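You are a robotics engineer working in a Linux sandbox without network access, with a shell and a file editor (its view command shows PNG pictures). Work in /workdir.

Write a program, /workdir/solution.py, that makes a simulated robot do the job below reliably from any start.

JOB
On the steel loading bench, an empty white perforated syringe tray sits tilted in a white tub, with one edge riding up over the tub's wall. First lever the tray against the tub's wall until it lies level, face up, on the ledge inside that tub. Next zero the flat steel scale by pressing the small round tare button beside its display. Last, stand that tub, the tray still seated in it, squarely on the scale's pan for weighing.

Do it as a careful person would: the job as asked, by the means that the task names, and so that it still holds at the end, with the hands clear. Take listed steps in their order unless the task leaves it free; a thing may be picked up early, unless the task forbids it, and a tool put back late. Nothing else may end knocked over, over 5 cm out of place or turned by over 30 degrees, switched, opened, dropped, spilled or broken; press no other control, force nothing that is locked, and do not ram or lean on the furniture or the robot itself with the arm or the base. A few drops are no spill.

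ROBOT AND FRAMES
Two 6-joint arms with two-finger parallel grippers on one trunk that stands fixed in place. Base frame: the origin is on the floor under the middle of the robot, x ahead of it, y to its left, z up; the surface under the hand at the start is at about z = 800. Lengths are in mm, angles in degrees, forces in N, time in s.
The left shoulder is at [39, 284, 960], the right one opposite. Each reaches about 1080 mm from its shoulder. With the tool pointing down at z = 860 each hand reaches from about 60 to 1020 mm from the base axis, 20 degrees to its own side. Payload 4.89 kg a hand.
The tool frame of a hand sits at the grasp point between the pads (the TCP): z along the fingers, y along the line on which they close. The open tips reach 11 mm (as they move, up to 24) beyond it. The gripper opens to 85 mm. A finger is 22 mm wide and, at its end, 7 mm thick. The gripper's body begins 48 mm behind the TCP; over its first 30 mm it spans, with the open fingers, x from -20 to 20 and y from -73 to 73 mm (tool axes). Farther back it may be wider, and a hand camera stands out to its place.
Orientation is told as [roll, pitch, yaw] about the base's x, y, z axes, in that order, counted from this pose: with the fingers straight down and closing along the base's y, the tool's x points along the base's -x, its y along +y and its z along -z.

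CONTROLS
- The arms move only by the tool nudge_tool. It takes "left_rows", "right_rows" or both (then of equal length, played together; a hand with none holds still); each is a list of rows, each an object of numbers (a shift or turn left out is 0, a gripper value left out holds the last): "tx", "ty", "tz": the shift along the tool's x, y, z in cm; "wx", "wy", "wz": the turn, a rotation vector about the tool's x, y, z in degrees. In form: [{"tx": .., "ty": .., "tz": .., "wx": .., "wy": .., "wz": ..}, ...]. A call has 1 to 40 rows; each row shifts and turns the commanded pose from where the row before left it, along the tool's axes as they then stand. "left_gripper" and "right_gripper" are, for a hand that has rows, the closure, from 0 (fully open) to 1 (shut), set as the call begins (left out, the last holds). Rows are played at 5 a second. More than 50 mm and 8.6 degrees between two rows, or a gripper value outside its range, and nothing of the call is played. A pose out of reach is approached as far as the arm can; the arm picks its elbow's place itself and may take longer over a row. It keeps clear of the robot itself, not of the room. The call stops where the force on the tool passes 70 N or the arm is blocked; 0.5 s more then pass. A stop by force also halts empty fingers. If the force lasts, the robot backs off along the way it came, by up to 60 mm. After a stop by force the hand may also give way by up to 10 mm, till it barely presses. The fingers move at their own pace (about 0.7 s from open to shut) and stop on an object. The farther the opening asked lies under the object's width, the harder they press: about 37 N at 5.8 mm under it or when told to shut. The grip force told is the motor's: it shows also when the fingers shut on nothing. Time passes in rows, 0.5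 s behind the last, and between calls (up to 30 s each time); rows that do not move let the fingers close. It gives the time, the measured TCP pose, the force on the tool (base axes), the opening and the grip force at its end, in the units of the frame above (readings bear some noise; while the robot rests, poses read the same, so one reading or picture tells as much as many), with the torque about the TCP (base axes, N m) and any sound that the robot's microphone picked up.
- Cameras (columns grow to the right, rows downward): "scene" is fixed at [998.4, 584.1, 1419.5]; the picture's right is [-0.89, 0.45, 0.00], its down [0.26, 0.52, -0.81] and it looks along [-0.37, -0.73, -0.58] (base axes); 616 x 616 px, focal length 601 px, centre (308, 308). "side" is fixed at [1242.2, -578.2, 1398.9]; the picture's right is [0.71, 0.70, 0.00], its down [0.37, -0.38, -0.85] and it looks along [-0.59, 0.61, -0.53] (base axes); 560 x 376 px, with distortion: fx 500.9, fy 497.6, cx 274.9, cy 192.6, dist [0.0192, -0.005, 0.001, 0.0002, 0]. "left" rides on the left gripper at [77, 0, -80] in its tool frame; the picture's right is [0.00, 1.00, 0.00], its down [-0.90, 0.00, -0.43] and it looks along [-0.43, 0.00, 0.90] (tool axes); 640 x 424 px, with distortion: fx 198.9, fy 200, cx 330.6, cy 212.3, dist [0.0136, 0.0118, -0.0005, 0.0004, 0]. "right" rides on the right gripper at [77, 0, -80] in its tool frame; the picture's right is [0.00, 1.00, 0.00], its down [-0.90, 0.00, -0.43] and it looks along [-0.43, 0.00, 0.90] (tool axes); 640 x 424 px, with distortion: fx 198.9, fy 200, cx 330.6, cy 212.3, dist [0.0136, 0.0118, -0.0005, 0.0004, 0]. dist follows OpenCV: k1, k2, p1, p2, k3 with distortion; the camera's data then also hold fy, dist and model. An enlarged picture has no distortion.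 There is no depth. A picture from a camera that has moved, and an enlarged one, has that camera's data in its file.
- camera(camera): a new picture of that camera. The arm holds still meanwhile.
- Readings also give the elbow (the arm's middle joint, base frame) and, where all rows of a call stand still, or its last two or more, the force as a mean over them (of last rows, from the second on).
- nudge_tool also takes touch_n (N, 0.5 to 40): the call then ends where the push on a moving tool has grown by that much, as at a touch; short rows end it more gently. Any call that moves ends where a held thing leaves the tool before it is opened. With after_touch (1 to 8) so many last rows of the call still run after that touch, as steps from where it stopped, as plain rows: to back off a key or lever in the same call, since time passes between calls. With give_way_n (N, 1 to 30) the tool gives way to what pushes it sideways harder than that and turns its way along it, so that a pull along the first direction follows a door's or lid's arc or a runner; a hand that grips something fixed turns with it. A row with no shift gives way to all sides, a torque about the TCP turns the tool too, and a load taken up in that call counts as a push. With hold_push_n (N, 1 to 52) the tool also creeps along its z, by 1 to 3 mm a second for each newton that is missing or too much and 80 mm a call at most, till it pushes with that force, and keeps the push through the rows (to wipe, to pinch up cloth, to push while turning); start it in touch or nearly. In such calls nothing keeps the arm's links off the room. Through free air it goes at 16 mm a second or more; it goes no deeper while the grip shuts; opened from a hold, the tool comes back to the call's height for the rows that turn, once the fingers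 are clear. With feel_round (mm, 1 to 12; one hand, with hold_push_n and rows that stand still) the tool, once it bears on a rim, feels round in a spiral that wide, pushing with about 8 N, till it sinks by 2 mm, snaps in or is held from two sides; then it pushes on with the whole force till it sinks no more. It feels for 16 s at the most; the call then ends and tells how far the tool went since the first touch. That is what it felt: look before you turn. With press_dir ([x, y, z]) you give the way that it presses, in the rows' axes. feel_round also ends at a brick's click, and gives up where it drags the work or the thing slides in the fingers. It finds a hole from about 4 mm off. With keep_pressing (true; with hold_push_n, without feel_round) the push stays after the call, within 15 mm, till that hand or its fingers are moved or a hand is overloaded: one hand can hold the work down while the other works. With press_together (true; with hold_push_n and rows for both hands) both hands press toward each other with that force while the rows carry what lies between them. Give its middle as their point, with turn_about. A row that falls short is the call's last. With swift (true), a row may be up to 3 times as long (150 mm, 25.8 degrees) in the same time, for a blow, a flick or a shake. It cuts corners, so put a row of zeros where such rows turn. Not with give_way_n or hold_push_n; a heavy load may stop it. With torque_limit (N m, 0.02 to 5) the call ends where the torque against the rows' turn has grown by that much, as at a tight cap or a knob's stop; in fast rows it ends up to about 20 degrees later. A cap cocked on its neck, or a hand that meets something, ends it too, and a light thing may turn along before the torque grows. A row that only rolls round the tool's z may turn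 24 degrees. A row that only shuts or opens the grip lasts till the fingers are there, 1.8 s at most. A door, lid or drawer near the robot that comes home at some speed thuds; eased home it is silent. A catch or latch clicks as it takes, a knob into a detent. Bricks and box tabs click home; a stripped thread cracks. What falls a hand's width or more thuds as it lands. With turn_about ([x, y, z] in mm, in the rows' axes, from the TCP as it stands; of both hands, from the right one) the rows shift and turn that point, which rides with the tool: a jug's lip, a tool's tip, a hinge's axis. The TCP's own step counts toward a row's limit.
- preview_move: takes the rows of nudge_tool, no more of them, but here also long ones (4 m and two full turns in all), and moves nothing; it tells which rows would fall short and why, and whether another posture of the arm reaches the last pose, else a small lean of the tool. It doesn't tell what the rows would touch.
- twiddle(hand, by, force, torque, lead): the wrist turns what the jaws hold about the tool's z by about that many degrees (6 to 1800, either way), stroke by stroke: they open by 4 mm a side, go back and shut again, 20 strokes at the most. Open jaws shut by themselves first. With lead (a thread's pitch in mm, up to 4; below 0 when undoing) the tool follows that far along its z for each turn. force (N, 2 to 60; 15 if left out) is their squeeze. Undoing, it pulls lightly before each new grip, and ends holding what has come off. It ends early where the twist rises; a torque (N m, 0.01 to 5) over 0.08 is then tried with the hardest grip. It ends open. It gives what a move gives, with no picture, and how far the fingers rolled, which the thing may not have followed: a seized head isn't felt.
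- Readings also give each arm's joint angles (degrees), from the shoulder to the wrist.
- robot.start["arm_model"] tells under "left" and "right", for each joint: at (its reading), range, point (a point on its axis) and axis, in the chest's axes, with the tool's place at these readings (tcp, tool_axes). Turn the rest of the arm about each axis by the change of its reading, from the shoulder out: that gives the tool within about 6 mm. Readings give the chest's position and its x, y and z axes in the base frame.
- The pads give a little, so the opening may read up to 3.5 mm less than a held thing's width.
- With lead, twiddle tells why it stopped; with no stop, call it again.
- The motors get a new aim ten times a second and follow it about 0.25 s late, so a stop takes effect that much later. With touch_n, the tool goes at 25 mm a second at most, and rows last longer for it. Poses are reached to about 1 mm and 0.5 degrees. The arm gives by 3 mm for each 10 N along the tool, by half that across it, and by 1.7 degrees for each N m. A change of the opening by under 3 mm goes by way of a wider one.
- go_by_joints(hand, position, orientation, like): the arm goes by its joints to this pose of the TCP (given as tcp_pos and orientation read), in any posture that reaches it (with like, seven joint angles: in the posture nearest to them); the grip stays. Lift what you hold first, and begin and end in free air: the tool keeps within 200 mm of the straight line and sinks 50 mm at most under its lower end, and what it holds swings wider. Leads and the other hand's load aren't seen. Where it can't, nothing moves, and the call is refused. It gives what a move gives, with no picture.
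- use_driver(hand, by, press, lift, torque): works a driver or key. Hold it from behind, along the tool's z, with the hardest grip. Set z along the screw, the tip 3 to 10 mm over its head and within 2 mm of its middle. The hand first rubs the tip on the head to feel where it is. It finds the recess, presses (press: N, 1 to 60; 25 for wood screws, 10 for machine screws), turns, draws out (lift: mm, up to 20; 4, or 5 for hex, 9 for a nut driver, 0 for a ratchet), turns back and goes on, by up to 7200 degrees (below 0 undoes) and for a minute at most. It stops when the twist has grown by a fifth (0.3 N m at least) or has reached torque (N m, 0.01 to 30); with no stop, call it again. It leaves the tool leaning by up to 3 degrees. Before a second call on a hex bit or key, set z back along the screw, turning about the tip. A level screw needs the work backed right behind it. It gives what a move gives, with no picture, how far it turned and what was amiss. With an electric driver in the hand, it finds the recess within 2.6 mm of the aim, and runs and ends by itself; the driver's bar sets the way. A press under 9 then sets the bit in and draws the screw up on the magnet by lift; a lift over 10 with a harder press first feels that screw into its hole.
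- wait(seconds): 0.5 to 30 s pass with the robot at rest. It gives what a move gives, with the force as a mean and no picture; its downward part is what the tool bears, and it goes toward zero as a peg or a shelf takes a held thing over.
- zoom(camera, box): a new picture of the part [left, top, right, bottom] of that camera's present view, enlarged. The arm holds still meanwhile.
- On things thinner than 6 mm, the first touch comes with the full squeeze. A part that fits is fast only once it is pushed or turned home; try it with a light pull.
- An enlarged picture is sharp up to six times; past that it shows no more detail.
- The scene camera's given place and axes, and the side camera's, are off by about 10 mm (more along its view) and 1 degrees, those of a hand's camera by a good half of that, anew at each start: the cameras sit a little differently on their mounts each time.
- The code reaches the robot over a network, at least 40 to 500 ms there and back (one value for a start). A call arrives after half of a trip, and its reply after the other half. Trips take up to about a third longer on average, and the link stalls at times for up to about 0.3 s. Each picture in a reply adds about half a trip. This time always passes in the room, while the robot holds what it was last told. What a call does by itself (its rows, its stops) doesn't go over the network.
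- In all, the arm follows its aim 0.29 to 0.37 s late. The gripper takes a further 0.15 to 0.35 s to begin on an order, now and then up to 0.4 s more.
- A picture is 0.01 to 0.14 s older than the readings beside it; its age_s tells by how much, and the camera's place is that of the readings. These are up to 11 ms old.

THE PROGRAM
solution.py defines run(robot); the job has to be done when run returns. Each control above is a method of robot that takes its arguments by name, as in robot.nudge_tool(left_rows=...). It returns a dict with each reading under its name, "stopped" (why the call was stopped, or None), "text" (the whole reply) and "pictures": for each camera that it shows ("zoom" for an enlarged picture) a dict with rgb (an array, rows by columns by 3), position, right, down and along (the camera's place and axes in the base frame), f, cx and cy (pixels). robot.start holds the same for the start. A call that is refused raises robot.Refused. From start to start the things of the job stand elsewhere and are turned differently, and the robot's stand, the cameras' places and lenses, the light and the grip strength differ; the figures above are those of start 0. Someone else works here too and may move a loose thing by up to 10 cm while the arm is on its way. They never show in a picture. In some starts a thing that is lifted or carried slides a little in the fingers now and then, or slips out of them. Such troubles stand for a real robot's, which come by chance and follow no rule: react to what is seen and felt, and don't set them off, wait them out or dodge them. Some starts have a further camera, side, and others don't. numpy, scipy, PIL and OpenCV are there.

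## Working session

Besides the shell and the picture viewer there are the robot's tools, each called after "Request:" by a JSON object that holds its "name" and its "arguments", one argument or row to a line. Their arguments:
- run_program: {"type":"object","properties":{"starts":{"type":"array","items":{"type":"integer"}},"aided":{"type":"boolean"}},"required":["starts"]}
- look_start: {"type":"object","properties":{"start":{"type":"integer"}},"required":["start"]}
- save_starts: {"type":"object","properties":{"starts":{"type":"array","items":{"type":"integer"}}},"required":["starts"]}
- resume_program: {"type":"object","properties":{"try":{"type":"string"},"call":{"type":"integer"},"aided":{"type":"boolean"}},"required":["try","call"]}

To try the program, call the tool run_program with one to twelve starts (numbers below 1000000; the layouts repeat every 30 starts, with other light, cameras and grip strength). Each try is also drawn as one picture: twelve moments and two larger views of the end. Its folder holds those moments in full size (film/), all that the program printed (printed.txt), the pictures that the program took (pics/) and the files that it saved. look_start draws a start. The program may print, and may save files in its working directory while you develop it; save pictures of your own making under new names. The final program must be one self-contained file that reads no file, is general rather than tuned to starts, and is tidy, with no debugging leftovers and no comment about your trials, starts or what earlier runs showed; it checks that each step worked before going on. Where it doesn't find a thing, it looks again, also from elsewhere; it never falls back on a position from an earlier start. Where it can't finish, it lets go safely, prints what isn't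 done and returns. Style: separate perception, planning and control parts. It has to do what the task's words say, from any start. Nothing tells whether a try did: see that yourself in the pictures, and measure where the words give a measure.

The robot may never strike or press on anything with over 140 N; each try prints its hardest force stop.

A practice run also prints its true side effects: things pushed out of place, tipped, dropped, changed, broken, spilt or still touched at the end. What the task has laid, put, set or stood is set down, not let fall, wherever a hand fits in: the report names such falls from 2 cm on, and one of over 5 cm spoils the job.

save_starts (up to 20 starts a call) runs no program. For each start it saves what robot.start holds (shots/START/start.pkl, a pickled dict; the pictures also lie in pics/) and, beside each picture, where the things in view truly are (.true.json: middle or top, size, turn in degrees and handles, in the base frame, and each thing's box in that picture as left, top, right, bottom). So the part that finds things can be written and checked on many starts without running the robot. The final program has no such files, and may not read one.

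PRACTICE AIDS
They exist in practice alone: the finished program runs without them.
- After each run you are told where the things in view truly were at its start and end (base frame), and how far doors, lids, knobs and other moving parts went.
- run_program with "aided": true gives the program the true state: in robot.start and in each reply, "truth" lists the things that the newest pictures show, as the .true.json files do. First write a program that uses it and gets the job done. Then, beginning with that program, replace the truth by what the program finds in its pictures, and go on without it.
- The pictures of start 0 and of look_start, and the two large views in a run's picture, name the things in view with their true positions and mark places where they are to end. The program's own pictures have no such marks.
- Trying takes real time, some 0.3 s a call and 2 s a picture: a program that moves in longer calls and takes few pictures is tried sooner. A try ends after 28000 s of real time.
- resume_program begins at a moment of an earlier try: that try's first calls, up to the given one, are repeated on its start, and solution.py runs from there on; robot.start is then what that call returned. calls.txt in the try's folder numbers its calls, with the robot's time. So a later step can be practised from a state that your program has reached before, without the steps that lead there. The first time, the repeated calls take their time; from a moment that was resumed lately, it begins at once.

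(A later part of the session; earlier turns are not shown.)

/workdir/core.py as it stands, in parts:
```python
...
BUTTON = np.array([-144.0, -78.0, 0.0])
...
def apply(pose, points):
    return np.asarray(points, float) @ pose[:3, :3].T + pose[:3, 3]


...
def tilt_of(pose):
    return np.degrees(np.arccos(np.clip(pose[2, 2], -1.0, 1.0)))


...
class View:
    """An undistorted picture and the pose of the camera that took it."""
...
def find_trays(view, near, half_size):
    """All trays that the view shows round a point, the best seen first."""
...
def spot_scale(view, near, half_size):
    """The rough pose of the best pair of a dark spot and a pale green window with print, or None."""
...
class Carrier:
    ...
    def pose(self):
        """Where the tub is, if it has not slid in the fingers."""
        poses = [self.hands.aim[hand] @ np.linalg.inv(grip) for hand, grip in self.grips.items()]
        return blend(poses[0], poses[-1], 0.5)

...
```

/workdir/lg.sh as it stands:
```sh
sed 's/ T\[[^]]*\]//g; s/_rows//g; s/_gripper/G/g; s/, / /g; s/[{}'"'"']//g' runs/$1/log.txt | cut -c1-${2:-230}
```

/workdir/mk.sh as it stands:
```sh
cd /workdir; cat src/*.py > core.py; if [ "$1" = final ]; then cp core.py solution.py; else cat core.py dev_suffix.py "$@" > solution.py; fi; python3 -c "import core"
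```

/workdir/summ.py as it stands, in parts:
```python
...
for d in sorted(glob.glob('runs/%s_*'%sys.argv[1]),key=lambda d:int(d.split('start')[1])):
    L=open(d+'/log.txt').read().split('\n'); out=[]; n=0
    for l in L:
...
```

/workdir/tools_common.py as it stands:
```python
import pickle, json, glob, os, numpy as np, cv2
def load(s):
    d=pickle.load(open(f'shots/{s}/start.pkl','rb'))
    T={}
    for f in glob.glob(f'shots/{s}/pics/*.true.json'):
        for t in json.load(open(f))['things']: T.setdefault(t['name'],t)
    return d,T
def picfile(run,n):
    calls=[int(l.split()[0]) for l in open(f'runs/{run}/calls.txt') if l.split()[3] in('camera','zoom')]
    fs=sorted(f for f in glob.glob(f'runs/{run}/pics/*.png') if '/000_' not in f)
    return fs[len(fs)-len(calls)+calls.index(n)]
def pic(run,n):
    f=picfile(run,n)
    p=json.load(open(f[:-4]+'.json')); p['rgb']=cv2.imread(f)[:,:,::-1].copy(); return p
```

```bash
cd /workdir && sed -i "s/out=\[\]; n=0/out=[]; n=0; last=[0,0,0]/" summ.py; python3 summ.py 022 | sed 's/The tray is seated.*/OK/'; sh lg.sh 022_start2 210 | tail -48
```

```text
022_start0 FAULT midcal | 1:653,-193,848,-116,0 | FAULT switch sight_tray | CALFAIL | LEVER | 51:STOPr20 (left): touch | 51:click | PRESS | 66:656,-194,848,-116,0 | 68:656,-194,892,-116,1 | SLID | 71:654,-194,895,-115,0 | 74:661,-89,894,-136,1 | 77:669,16,895,-158,1 | SLID | 80:669,13,894,-158,0 | 83:675,116,893,-179,0 | 87:807,114,891,-180,1 | SLID | 90:807,116,894,-180,0 | 93:938,115,895,-180,0 | 95:938,116,875,-180,0 | 96:STOPr17 (left): touch | 96:938,116,866,-180,0 | CARRY OK

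022_start1 FAULT lever | 1:598,-249,848,-2,0 | FAULT switch lever_once | 20:TRAY_HAS_MOVED | LEVER | LEVER | 37:STOPr18 (left): touch | 37:click | PRESS | 54:598,-249,894,-2,0 | 57:611,-126,893,-1,0 | 60:625,-3,894,-1,0 | 63:639,120,894,0,0 | 67:769,120,893,0,0 | 70:899,120,893,0,1 | 72:900,121,873,0,1 | 73:STOPr12 (left): touch | 73:899,121,867,0,0 | CARRY OK

022_start2 FAULT press | 1:537,-215,848,-32,0 | LEVER | FAULT switch tare_scale | FAULT switch press_once | 31:SCALE_HAS_MOVED | PRESS | 38:STOPr16 (left): touch | 38:click | PRESS | 55:535,-215,893,-32,0 | SLID | 58:540,-213,894,-32,0 | 61:561,-85,894,-21,0 | 64:584,45,894,-11,0 | 67:605,174,894,0,0 | 71:736,174,895,0,1 | 74:867,175,894,0,1 | 76:867,175,874,0,1 | 77:STOPr12 (left): touch | 77:867,175,868,0,1 | CARRY OK

022_start3 FAULT grip | 1:536,-229,848,-144,0 | LEVER | 33:STOPr18 (left): touch | 33:click | PRESS | FAULT switch weigh_tub | FAULT switch carry_once | 44:TRAY_HAS_MOVED | CARRY | 60:534,-229,894,-144,0 | 63:578,-117,894,-153,0 | 66:622,-4,894,-162,0 | 69:666,108,895,-171,0 | 72:710,220,894,-180,0 | 76:839,221,893,-180,0 | 79:970,222,892,-180,1 | 81:970,222,873,-179,0 | 82:STOPr13 (left): touch | 82:970,222,867,-180,0 | CARRY OK

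022_start4 FAULT carry | 1:639,-176,848,-30,0 | LEVER | 33:STOPr19 (left): touch | 33:click | PRESS | FAULT switch weigh_tub | 47:STOPr8 (right): touch | 50:640,-174,891,-30,1 | SLID | 53:640,-176,894,-30,0 | 56:625,-52,894,-11,0 | 59:612,72,895,8,0 | 61:SCALE_HAS_MOVED | 66:678,170,889,0,0 | SLID | 69:678,170,894,0,0 | 72:808,170,895,0,0 | 74 preview_move   right hand would fall short: row 7, 8, 9, 10, 11 (row 7: joint 3 at its end (1 is at the shoulder); short by 13.0 mm and 0.0 degrees | 75:808,170,875,0,0 | 76:STOPr13 (right): touch | 76:click | 76:809,170,867,0,0 | CARRY | 84:noscale | 86:noscale | 88:noscale | 99:809,172,894,0,0 | 105:noscale | 107:938,173,892,0,1 | SLID | 110:939,171,895,0,0 | 112:939,170,875,0,0 | 113:STOPr14 (right): touch | 113:938,170,867,0,0 | CARRY | 129:STOPr8 (right): touch | 132:939,171,892,0,1 | 135:807,170,893,0,1 | 138:678,172,894,0,1 | 142:675,48,894,0,1 | 145:672,-78,893,0,1 | 147:673,-78,872,0,0 | 148:STOPr33 (right): touch | 148:672,-78,849,0,0 | CARRY | 166:STOPr16 (left): touch | 166:click | PRESS | 180:672,-76,895,0,0 | 183:676,48,892,0,0 | SLID | 189:678,169,895,1,0 | 193:809,169,894,0,0 | 196:939,170,894,0,0 | 198:940,170,874,0,1 | 199:STOPr14 (left): touch | 199:939,169,867,0,0 | CARRY OK

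022_start5 FAULT nofixed | FAULT switch seat_tray | 1:544,-163,848,54,0 | LEVER | 30:noscale | 32:noscale | 34:noscale | 47:STOPr18 (right): touch | 47:click | PRESS | 63:543,-162,894,54,0 | 66:590,-85,894,36,0 | 69:635,-7,896,18,1 | 72:681,69,894,0,0 | 73:noscale | 75:812,69,895,0,0 | 78:941,71,894,0,0 | 80:941,69,874,0,0 | 81:STOPr13 (left): touch | 81:942,70,867,-1,0 | CARRY OK

022_start6 FAULT drag | 1:698,-346,848,3,0 | LEVER | 33:STOPr17 (right): touch | 33:click | PRESS | 48:702,-306,849,2,0 | 50:STOPr4 (right): touch | DRAG_ | 66:STOPr8 (left): touch | 69:702,-308,890,1,0 | SLID | 72:702,-306,894,2,0 | 75:712,-180,895,2,0 | 78:722,-55,894,1,0 | 81:732,72,894,0,0 | 85:862,71,894,1,0 | 88:992,72,895,1,0 | 90:992,72,874,1,0 | 91:STOPr15 (right): touch | 91:991,71,866,1,0 | CARRY OK

022_start8 FAULT drag | 1:428,-307,848,88,0 | LEVER | 33:STOPr17 (left): touch | 33:click | PRESS | 49:448,-271,849,66,0 | 51:STOPr3 (right): touch | DRAG_ | 71:448,-270,895,66,0 | 74:495,-173,895,49,0 | 77:541,-76,895,33,0 | 80:589,21,895,17,0 | 83:636,118,894,0,0 | 87:767,117,893,1,0 | SLID | 90:765,120,894,0,0 | 93:895,120,894,0,0 | 95:895,120,874,0,0 | 96:STOPr14 (right): touch | 96:895,120,867,0,0 | CARRY OK

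   TRUE  tub [605.0 174.0 894.0] 0.0 0
68 zoom left [0 0 541 382] 
  > sight_tray left = S(left,102,[601.0 172.5 930.1 y-0.1 t0.2])
  > allow_for_slide  = False
69 zoom scene [314 268 530 450] 
  > spot_scale  = [861.6 169.5 816.7 y0.0 t0.0]
  > glance_at_scale (scene side) = [860.8 172.4 816.7 y-0.0 t0.0]
  > scale_has_moved  = False
70 preview_move   every row is in reach
71 nudge 120.5 left: 12 right: 12 | [732.8 288.9 947.5] [-0.5 -14.1 0.1] F[-2.0 -0.4 -0.1] g11.9/36.6 | [729.5 59.1 944.2] [0.6 -14.0 0.0] F[2.4 -0.9 -2.2] g12.2/36.5  
   TRUE tray [733.0 173.0 922.0] 0.0 1
   TRUE  tub [736.0 174.0 895.0] 0.0 1
72 zoom left [0 0 548 382] 
  > sight_tray left = S(left,102,[732.2 172.5 930.6 y179.7 t0.4])
  > allow_for_slide  = False
73 preview_move   every row is in reach
74 nudge 124.1 left: 12 right: 12 | [863.6 290.0 946.6] [-0.4 -14.1 0.1] F[-3.1 1.8 0.9] g11.9/37.1 | [859.9 60.6 944.5] [0.4 -14.0 0.0] F[2.4 -0.9 -2.7] g12.2/36.7  
   TRUE tray [864.0 174.0 921.0] 0.0 1
   TRUE  tub [867.0 175.0 894.0] 0.0 1
75 zoom left [0 0 551 383] 
  > sight_tray left = S(left,102,[862.8 173.4 930.1 y-0.3 t0.6])
  > allow_for_slide  = False
76 nudge 126.6 left: 7 right: 7 touch_n: 4.0 | [863.7 289.9 926.1] [-0.5 -14.0 0.1] F[-1.7 1.9 0.7] g11.9/36.8 | [860.3 60.4 923.9] [0.4 -14.0 0.0] F[1.7 -1.9 -3.0] g12.2/37.4  
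   TRUE tray [864.0 174.0 901.0] 0.0 1
   TRUE  tub [867.0 175.0 874.0] 0.0 1
77 nudge 129.6 left: 40 right: 40 touch_n: 4.0 | [863.3 290.7 920.2] [-0.5 -14.1 0.2] F[-0.2 0.7 0.1] g11.9/36.7 | [860.7 61.1 917.1] [0.7 -14.1 0.1] F[0.5 -1.0 -1.2] g12.2/36.3 STOP row 12 (left hand): touch 
   TRUE tray [864.0 175.0 895.0] 0.0 1
   TRUE  tub [867.0 175.0 868.0] 0.0 1
78 nudge 131.6 left: 5 right: 5 leftG: 0.8 rightG: 0.8 | [862.5 290.7 920.6] [0.2 -13.9 0.5] F[0.0 1.5 0.1] g17.2/0.0 | [860.1 61.4 916.8] [0.7 -14.1 0.6] F[0.3 -0.8 1.8] g16.8/0.1  
   TRUE tray [864.0 177.0 893.0] 0.0 0
   TRUE  tub [867.0 176.0 866.0] 0.0 0
79 nudge 133.1 left: 4 right: 4 | [862.8 291.2 934.9] [0.2 -14.0 0.5] F[0.3 0.5 0.0] g17.2/0.1 | [860.0 60.8 930.4] [0.7 -14.1 0.6] F[0.6 0.1 0.3] g17.4/0.0  
80 nudge 135.3 left: 5 right: 5 leftG: 0.62 rightG: 0.62 | [862.9 291.2 934.9] [0.2 -13.9 0.5] F[0.0 0.1 -0.5] g32.5/0.1 | [859.9 60.9 930.5] [0.7 -14.1 0.6] F[0.0 0.7 -0.7] g32.2/0.1  
81 nudge 136.9 left: 4 right: 4 | [854.1 291.7 973.2] [0.2 -13.9 0.5] F[0.1 0.2 -0.4] g32.5/0.1 | [851.2 60.0 971.0] [0.7 -14.1 0.6] F[-0.1 -0.2 -0.3] g32.2/0.0  
  > carry_once  = None
82 nudge 138.2 left: 3 right: 3 | [853.9 289.6 1020.7] [0.2 -14.0 0.5] F[-0.6 0.2 -0.3] g32.5/0.0 | [839.1 53.3 1019.4] [0.7 -14.1 0.6] F[0.3 0.2 0.1] g32.2/0.1  
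83 nudge 142.8 left: 19 right: 19 | [419.5 560.1 1130.9] [0.1 0.2 0.1] F[-0.3 -0.6 0.4] g32.5/0.0 | [420.7 -562.4 1131.6] [0.2 -0.1 0.5] F[0.0 0.1 -0.8] g32.2/0.0  
84 nudge 146.4 left: 14 leftG: 0.0 | [681.4 107.4 1039.0] [-0.2 -13.2 -26.2] F[0.3 -0.3 -0.4] g85.2/0.1  
85 zoom left [232 0 504 245] 
  > spot_scale  = [860.6 171.5 816.7 y0.0 t0.0]
  > glance_at_scale (left) = [861.6 170.7 816.7 y-0.0 t0.0]
86 nudge 149.0 left: 6 leftG: 0.0 | [806.0 187.9 1093.8] [0.2 -23.2 -17.0] F[-0.1 -0.5 0.0] g85.2/0.1  
87 zoom left [146 0 514 249] 
  > sight_tray left = S(left,160,[863.3 177.0 902.1 y0.0 t0.2])
  > tub_stands_at  = True
  > weigh_tub  = None
88 nudge 153.2 left: 14 | [418.4 559.8 1133.6] [0.1 0.1 0.0] F[0.5 0.5 -0.4] g85.2/0.1  
cpu 8.608125674
```

Request:
{"name": "save_starts", "arguments": {
  "starts": [1000,1001,1002,1003,1004,1005,1006,1007,1008,1009,1010,1011,1012,1013,1014,1015,1016,1017,1018,1019]
}}

```text
shots/1000: start.pkl, pics/000_scene.true.json, pics/000_right.true.json, pics/000_left.true.json, pics/000_side.true.json
shots/1001: start.pkl, pics/000_scene.true.json, pics/000_right.true.json, pics/000_left.true.json, pics/000_side.true.json
shots/1002: start.pkl, pics/000_scene.true.json, pics/000_right.true.json, pics/000_left.true.json, pics/000_side.true.json
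shots/1003: start.pkl, pics/000_scene.true.json, pics/000_right.true.json, pics/000_left.true.json, pics/000_side.true.json
shots/1004: start.pkl, pics/000_scene.true.json, pics/000_right.true.json, pics/000_left.true.json, pics/000_side.true.json
shots/1005: start.pkl, pics/000_scene.true.json, pics/000_right.true.json, pics/000_left.true.json, pics/000_side.true.json
shots/1006: start.pkl, pics/000_scene.true.json, pics/000_right.true.json, pics/000_left.true.json, pics/000_side.true.json
shots/1007: start.pkl, pics/000_scene.true.json, pics/000_right.true.json, pics/000_left.true.json, pics/000_side.true.json
shots/1008: start.pkl, pics/000_scene.true.json, pics/000_right.true.json, pics/000_left.true.json, pics/000_side.true.json
shots/1009: start.pkl, pics/000_scene.true.json, pics/000_right.true.json, pics/000_left.true.json, pics/000_side.true.json
shots/1010: start.pkl, pics/000_scene.true.json, pics/000_right.true.json, pics/000_left.true.json, pics/000_side.true.json
shots/1011: start.pkl, pics/000_scene.true.json, pics/000_right.true.json, pics/000_left.true.json, pics/000_side.true.json
shots/1012: start.pkl, pics/000_scene.true.json, pics/000_right.true.json, pics/000_left.true.json, pics/000_side.true.json
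shots/1013: start.pkl, pics/000_scene.true.json, pics/000_right.true.json, pics/000_left.true.json, pics/000_side.true.json
shots/1014: start.pkl, pics/000_scene.true.json, pics/000_right.true.json, pics/000_left.true.json, pics/000_side.true.json
shots/1015: start.pkl, pics/000_scene.true.json, pics/000_right.true.json, pics/000_left.true.json, pics/000_side.true.json
shots/1016: start.pkl, pics/000_scene.true.json, pics/000_right.true.json, pics/000_left.true.json, pics/000_side.true.json
shots/1017: start.pkl, pics/000_scene.true.json, pics/000_right.true.json, pics/000_left.true.json, pics/000_side.true.json
shots/1018: start.pkl, pics/000_scene.true.json, pics/000_right.true.json, pics/000_left.true.json, pics/000_side.true.json
shots/1019: start.pkl, pics/000_scene.true.json, pics/000_right.true.json, pics/000_left.true.json, pics/000_side.true.json
```

Request:
{"name": "save_starts", "arguments": {
  "starts": [1020,1021,1022,1023,1024,1025,1026,1027,1028,1029,700010,700011,700012,700013,700014,700015,700016,700017,700018,700019]
}}

```text
shots/1020: start.pkl, pics/000_scene.true.json, pics/000_right.true.json, pics/000_left.true.json, pics/000_side.true.json
shots/1021: start.pkl, pics/000_scene.true.json, pics/000_right.true.json, pics/000_left.true.json, pics/000_side.true.json
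shots/1022: start.pkl, pics/000_scene.true.json, pics/000_right.true.json, pics/000_left.true.json, pics/000_side.true.json
shots/1023: start.pkl, pics/000_scene.true.json, pics/000_right.true.json, pics/000_left.true.json, pics/000_side.true.json
shots/1024: start.pkl, pics/000_scene.true.json, pics/000_right.true.json, pics/000_left.true.json, pics/000_side.true.json
shots/1025: start.pkl, pics/000_scene.true.json, pics/000_right.true.json, pics/000_left.true.json, pics/000_side.true.json
shots/1026: start.pkl, pics/000_scene.true.json, pics/000_right.true.json, pics/000_left.true.json, pics/000_side.true.json
shots/1027: start.pkl, pics/000_scene.true.json, pics/000_right.true.json, pics/000_left.true.json, pics/000_side.true.json
shots/1028: start.pkl, pics/000_scene.true.json, pics/000_right.true.json, pics/000_left.true.json, pics/000_side.true.json
shots/1029: start.pkl, pics/000_scene.true.json, pics/000_right.true.json, pics/000_left.true.json, pics/000_side.true.json
shots/700010: start.pkl, pics/000_scene.true.json, pics/000_right.true.json, pics/000_left.true.json, pics/000_side.true.json
shots/700011: start.pkl, pics/000_scene.true.json, pics/000_right.true.json, pics/000_left.true.json, pics/000_side.true.json
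shots/700012: start.pkl, pics/000_scene.true.json, pics/000_right.true.json, pics/000_left.true.json, pics/000_side.true.json
shots/700013: start.pkl, pics/000_scene.true.json, pics/000_right.true.json, pics/000_left.true.json, pics/000_side.true.json
shots/700014: start.pkl, pics/000_scene.true.json, pics/000_right.true.json, pics/000_left.true.json, pics/000_side.true.json
shots/700015: start.pkl, pics/000_scene.true.json, pics/000_right.true.json, pics/000_left.true.json, pics/000_side.true.json
shots/700016: start.pkl, pics/000_scene.true.json, pics/000_right.true.json, pics/000_left.true.json, pics/000_side.true.json
shots/700017: start.pkl, pics/000_scene.true.json, pics/000_right.true.json, pics/000_left.true.json, pics/000_side.true.json
shots/700018: start.pkl, pics/000_scene.true.json, pics/000_right.true.json, pics/000_left.true.json, pics/000_side.true.json
shots/700019: start.pkl, pics/000_scene.true.json, pics/000_right.true.json, pics/000_left.true.json, pics/000_side.true.json
```

```bash
cd /workdir && cat > t_first.py <<'EOF'
import sys
from tools_common import *
from core import *
from multiprocessing import Pool
cv2.setNumThreads(1)
def one(s):
    d,T=load(s); out=[]
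    tr=np.array(T['empty syringe tray']['centre']); b=np.array(T['tare button']['centre'])
    for c in ('scene','side'):
        if c not in d['pictures']: out.append('NO'+c); continue
        v=View(c,d['pictures'][c],np.eye(4))
        S=[x for x in find_trays(v,(650.,0.,905.),(450.,800.)) if x.count>=70 and tilt_of(x.pose)>5]
        r=spot_scale(v,(700.,0.,818.),(450.,800.))
        out.append('%s L%3d tray %s scale %s'%(c,d['pictures'][c]['rgb'].mean(),'%3d/%3.0f'%(S[0].count,np.linalg.norm(S[0].pose[:3,3]-tr)) if S else '   -   ','  -' if r is None else '%3.0f'%np.linalg.norm(apply(r,BUTTON)-b)))
    return '%6d '%s+' | '.join(out)
ss=sorted(int(x) for x in os.listdir('shots') if int(x)>=int(sys.argv[1]))
print('\n'.join(Pool(2).map(one,ss)))
EOF
time python3 t_first.py 30
```

```text
  1000 scene L105 tray 160/ 37 scale  30 | side L122 tray    -    scale   5
  1001 scene L121 tray 160/ 22 scale  13 | side L112 tray 142/ 14 scale   7
  1002 scene L108 tray 148/ 14 scale   9 | side L116 tray 158/ 24 scale  17
  1003 scene L126 tray 160/ 13 scale   6 | side L126 tray 156/  6 scale   6
  1004 scene L120 tray 160/ 15 scale  17 | side L131 tray 122/ 13 scale  12
  1005 scene L117 tray 160/ 29 scale   9 | side L119 tray 139/  5 scale   9
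  1006 scene L103 tray 160/ 22 scale  32 | side L 96 tray 113/  8 scale   8
  1007 scene L 99 tray 159/ 17 scale  14 | side L100 tray    -    scale  18
  1008 scene L118 tray 160/ 12 scale  15 | side L104 tray 111/ 13 scale  22
  1009 scene L123 tray 155/ 22 scale  20 | side L120 tray 135/ 22 scale  15
  1010 scene L125 tray 160/ 12 scale  12 | side L130 tray 160/ 21 scale  24
  1011 scene L120 tray 160/ 23 scale  30 | side L119 tray 136/  4 scale   4
  1012 scene L165 tray 160/ 25 scale 428 | side L125 tray    -    scale  13
  1013 scene L140 tray 158/ 22 scale  13 | side L134 tray 128/ 11 scale  14
  1014 scene L141 tray 160/ 11 scale   5 | side L117 tray 139/ 12 scale  11
  1015 scene L130 tray 160/ 19 scale  13 | side L140 tray 154/ 17 scale  17
  1016 scene L144 tray 160/ 24 scale  23 | side L136 tray 154/ 24 scale   5
  1017 scene L104 tray 160/ 13 scale  12 | side L113 tray    -    scale  17
  1018 scene L127 tray 160/ 32 scale  16 | side L127 tray 125/ 13 scale   5
  1019 scene L 96 tray 160/ 40 scale  35 | side L127 tray    -    scale  17
  1020 scene L104 tray 160/ 16 scale  23 | side L108 tray 136/ 11 scale  12
  1021 scene L116 tray 160/  6 scale  14 | side L 98 tray    -    scale   6
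  1022 scene L 93 tray 160/ 11 scale  13 | side L 99 tray 116/  8 scale  10
  1023 scene L151 tray 158/ 13 scale  13 | side L127 tray 156/ 13 scale  12
  1024 scene L132 tray 160/  7 scale  12 | side L127 tray    -    scale   -
  1025 scene L 93 tray 160/ 28 scale  26 | side L103 tray 116/ 13 scale  18
  1026 scene L118 tray 160/ 22 scale   6 | side L131 tray 158/  8 scale  12
  1027 scene L130 tray 149/  9 scale   5 | side L143 tray    -    scale 325
  1028 scene L103 tray 137/ 18 scale  18 | side L116 tray 141/ 17 scale   8
  1029 scene L113 tray 160/ 20 scale  11 | side L141 tray 119/ 12 scale  30
700010 scene L106 tray 160/  9 scale  15 | side L 97 tray 147/ 12 scale   3
700011 scene L130 tray 153/ 17 scale  19 | side L124 tray 137/  5 scale  13
700012 scene L135 tray 160/ 33 scale  11 | side L106 tray    -    scale   5
700013 scene L128 tray 160/  4 scale   5 | side L126 tray 121/ 20 scale  12
700014 scene L121 tray 158/ 21 scale  20 | side L135 tray 160/ 10 scale  26
700015 scene L 94 tray 160/ 27 scale  12 | side L104 tray 160/ 24 scale  18
700016 scene L116 tray 159/ 25 scale   8 | side L114 tray    -    scale 485
700017 scene L108 tray 160/ 17 scale   6 | side L120 tray 116/ 11 scale  14
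700018 scene L132 tray 160/ 13 scale   9 | side L126 tray 157/ 10 scale   5
700019 scene L107 tray 153/  9 scale   7 | side L106 tray    -    scale   7
real	0m56.607s
user	1m45.651s
sys	0m3.987s
```

```bash
cd /workdir && sh mk.sh && cat > summ2.py <<'EOF'
import sys,glob,re
for d in sorted(glob.glob('runs/%s_*'%sys.argv[1]),key=lambda d:int(d.split('start')[1])):
    L=open(d+'/log.txt').read().split('\n'); out=[]; n=0; zs=[]; counts=[]; first=None; phase=0; tilt=0
    for l in L:
        m=re.match(r'(\d+) ',l)
        if m: n=int(m.group(1))
        if 'plan_carry' in l: phase=1
        if 'TRUE  tub' in l:
            v=[int(float(x)) for x in re.findall(r'-?[\d.]+',l)]; tilt=max(tilt,v[-1])
            if first is None: first=v
            elif not phase and max(abs(a-b) for a,b in zip(v[:3],first))>2: out.append('%d:TUBMOVED%s'%(n,v)); first=v
        if 'TRUE  pan' in l and n>2: out.append('%d:PAN'%n+l[12:])
        if 'sight_tray' in l: m=re.search(r'S\(\w+,(\d+)',l); counts.append(int(m.group(1)) if m else 0)
        if 'allow_for_slide  = True' in l: out.append('slid')
        if 'has_moved' in l and 'True' in l: out.append('%d:'%n+l.split()[1].upper())
        if 'fall short' in l: out.append(l[:150])
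        if 'calibrate  = None' in l: out.append('CALFAIL')
        if 'reads_zero' in l and 'True' not in l: out.append('%d:'%n+l.strip())
        if 'glance_at_scale' in l and 'None' in l: out.append('%d:NOSCALE'%n)
        if 'OTHER' in l: out.append('%d:'%n+l.strip())
        if 'STOP' in l and 'touch' not in l.split('STOP')[1]: out.append('%d:STOP'%n+l.split('STOP')[1][:90])
        if 'heard' in l: out.append(re.search(r"'heard': '([^']*)'",l).group(1))
        if re.match(r'  > \w+_once',l): out.append(l.split()[1][:5])
    print(d[14:],' '.join(out),'| tilt',tilt,'least holes',sorted(counts)[:3],open(d+'/printed.txt').read()[-300:].strip().replace('The tray is seated, the scale is zeroed and the tub stands on its pan.','OK'))
EOF
```

```text
(no output)
```

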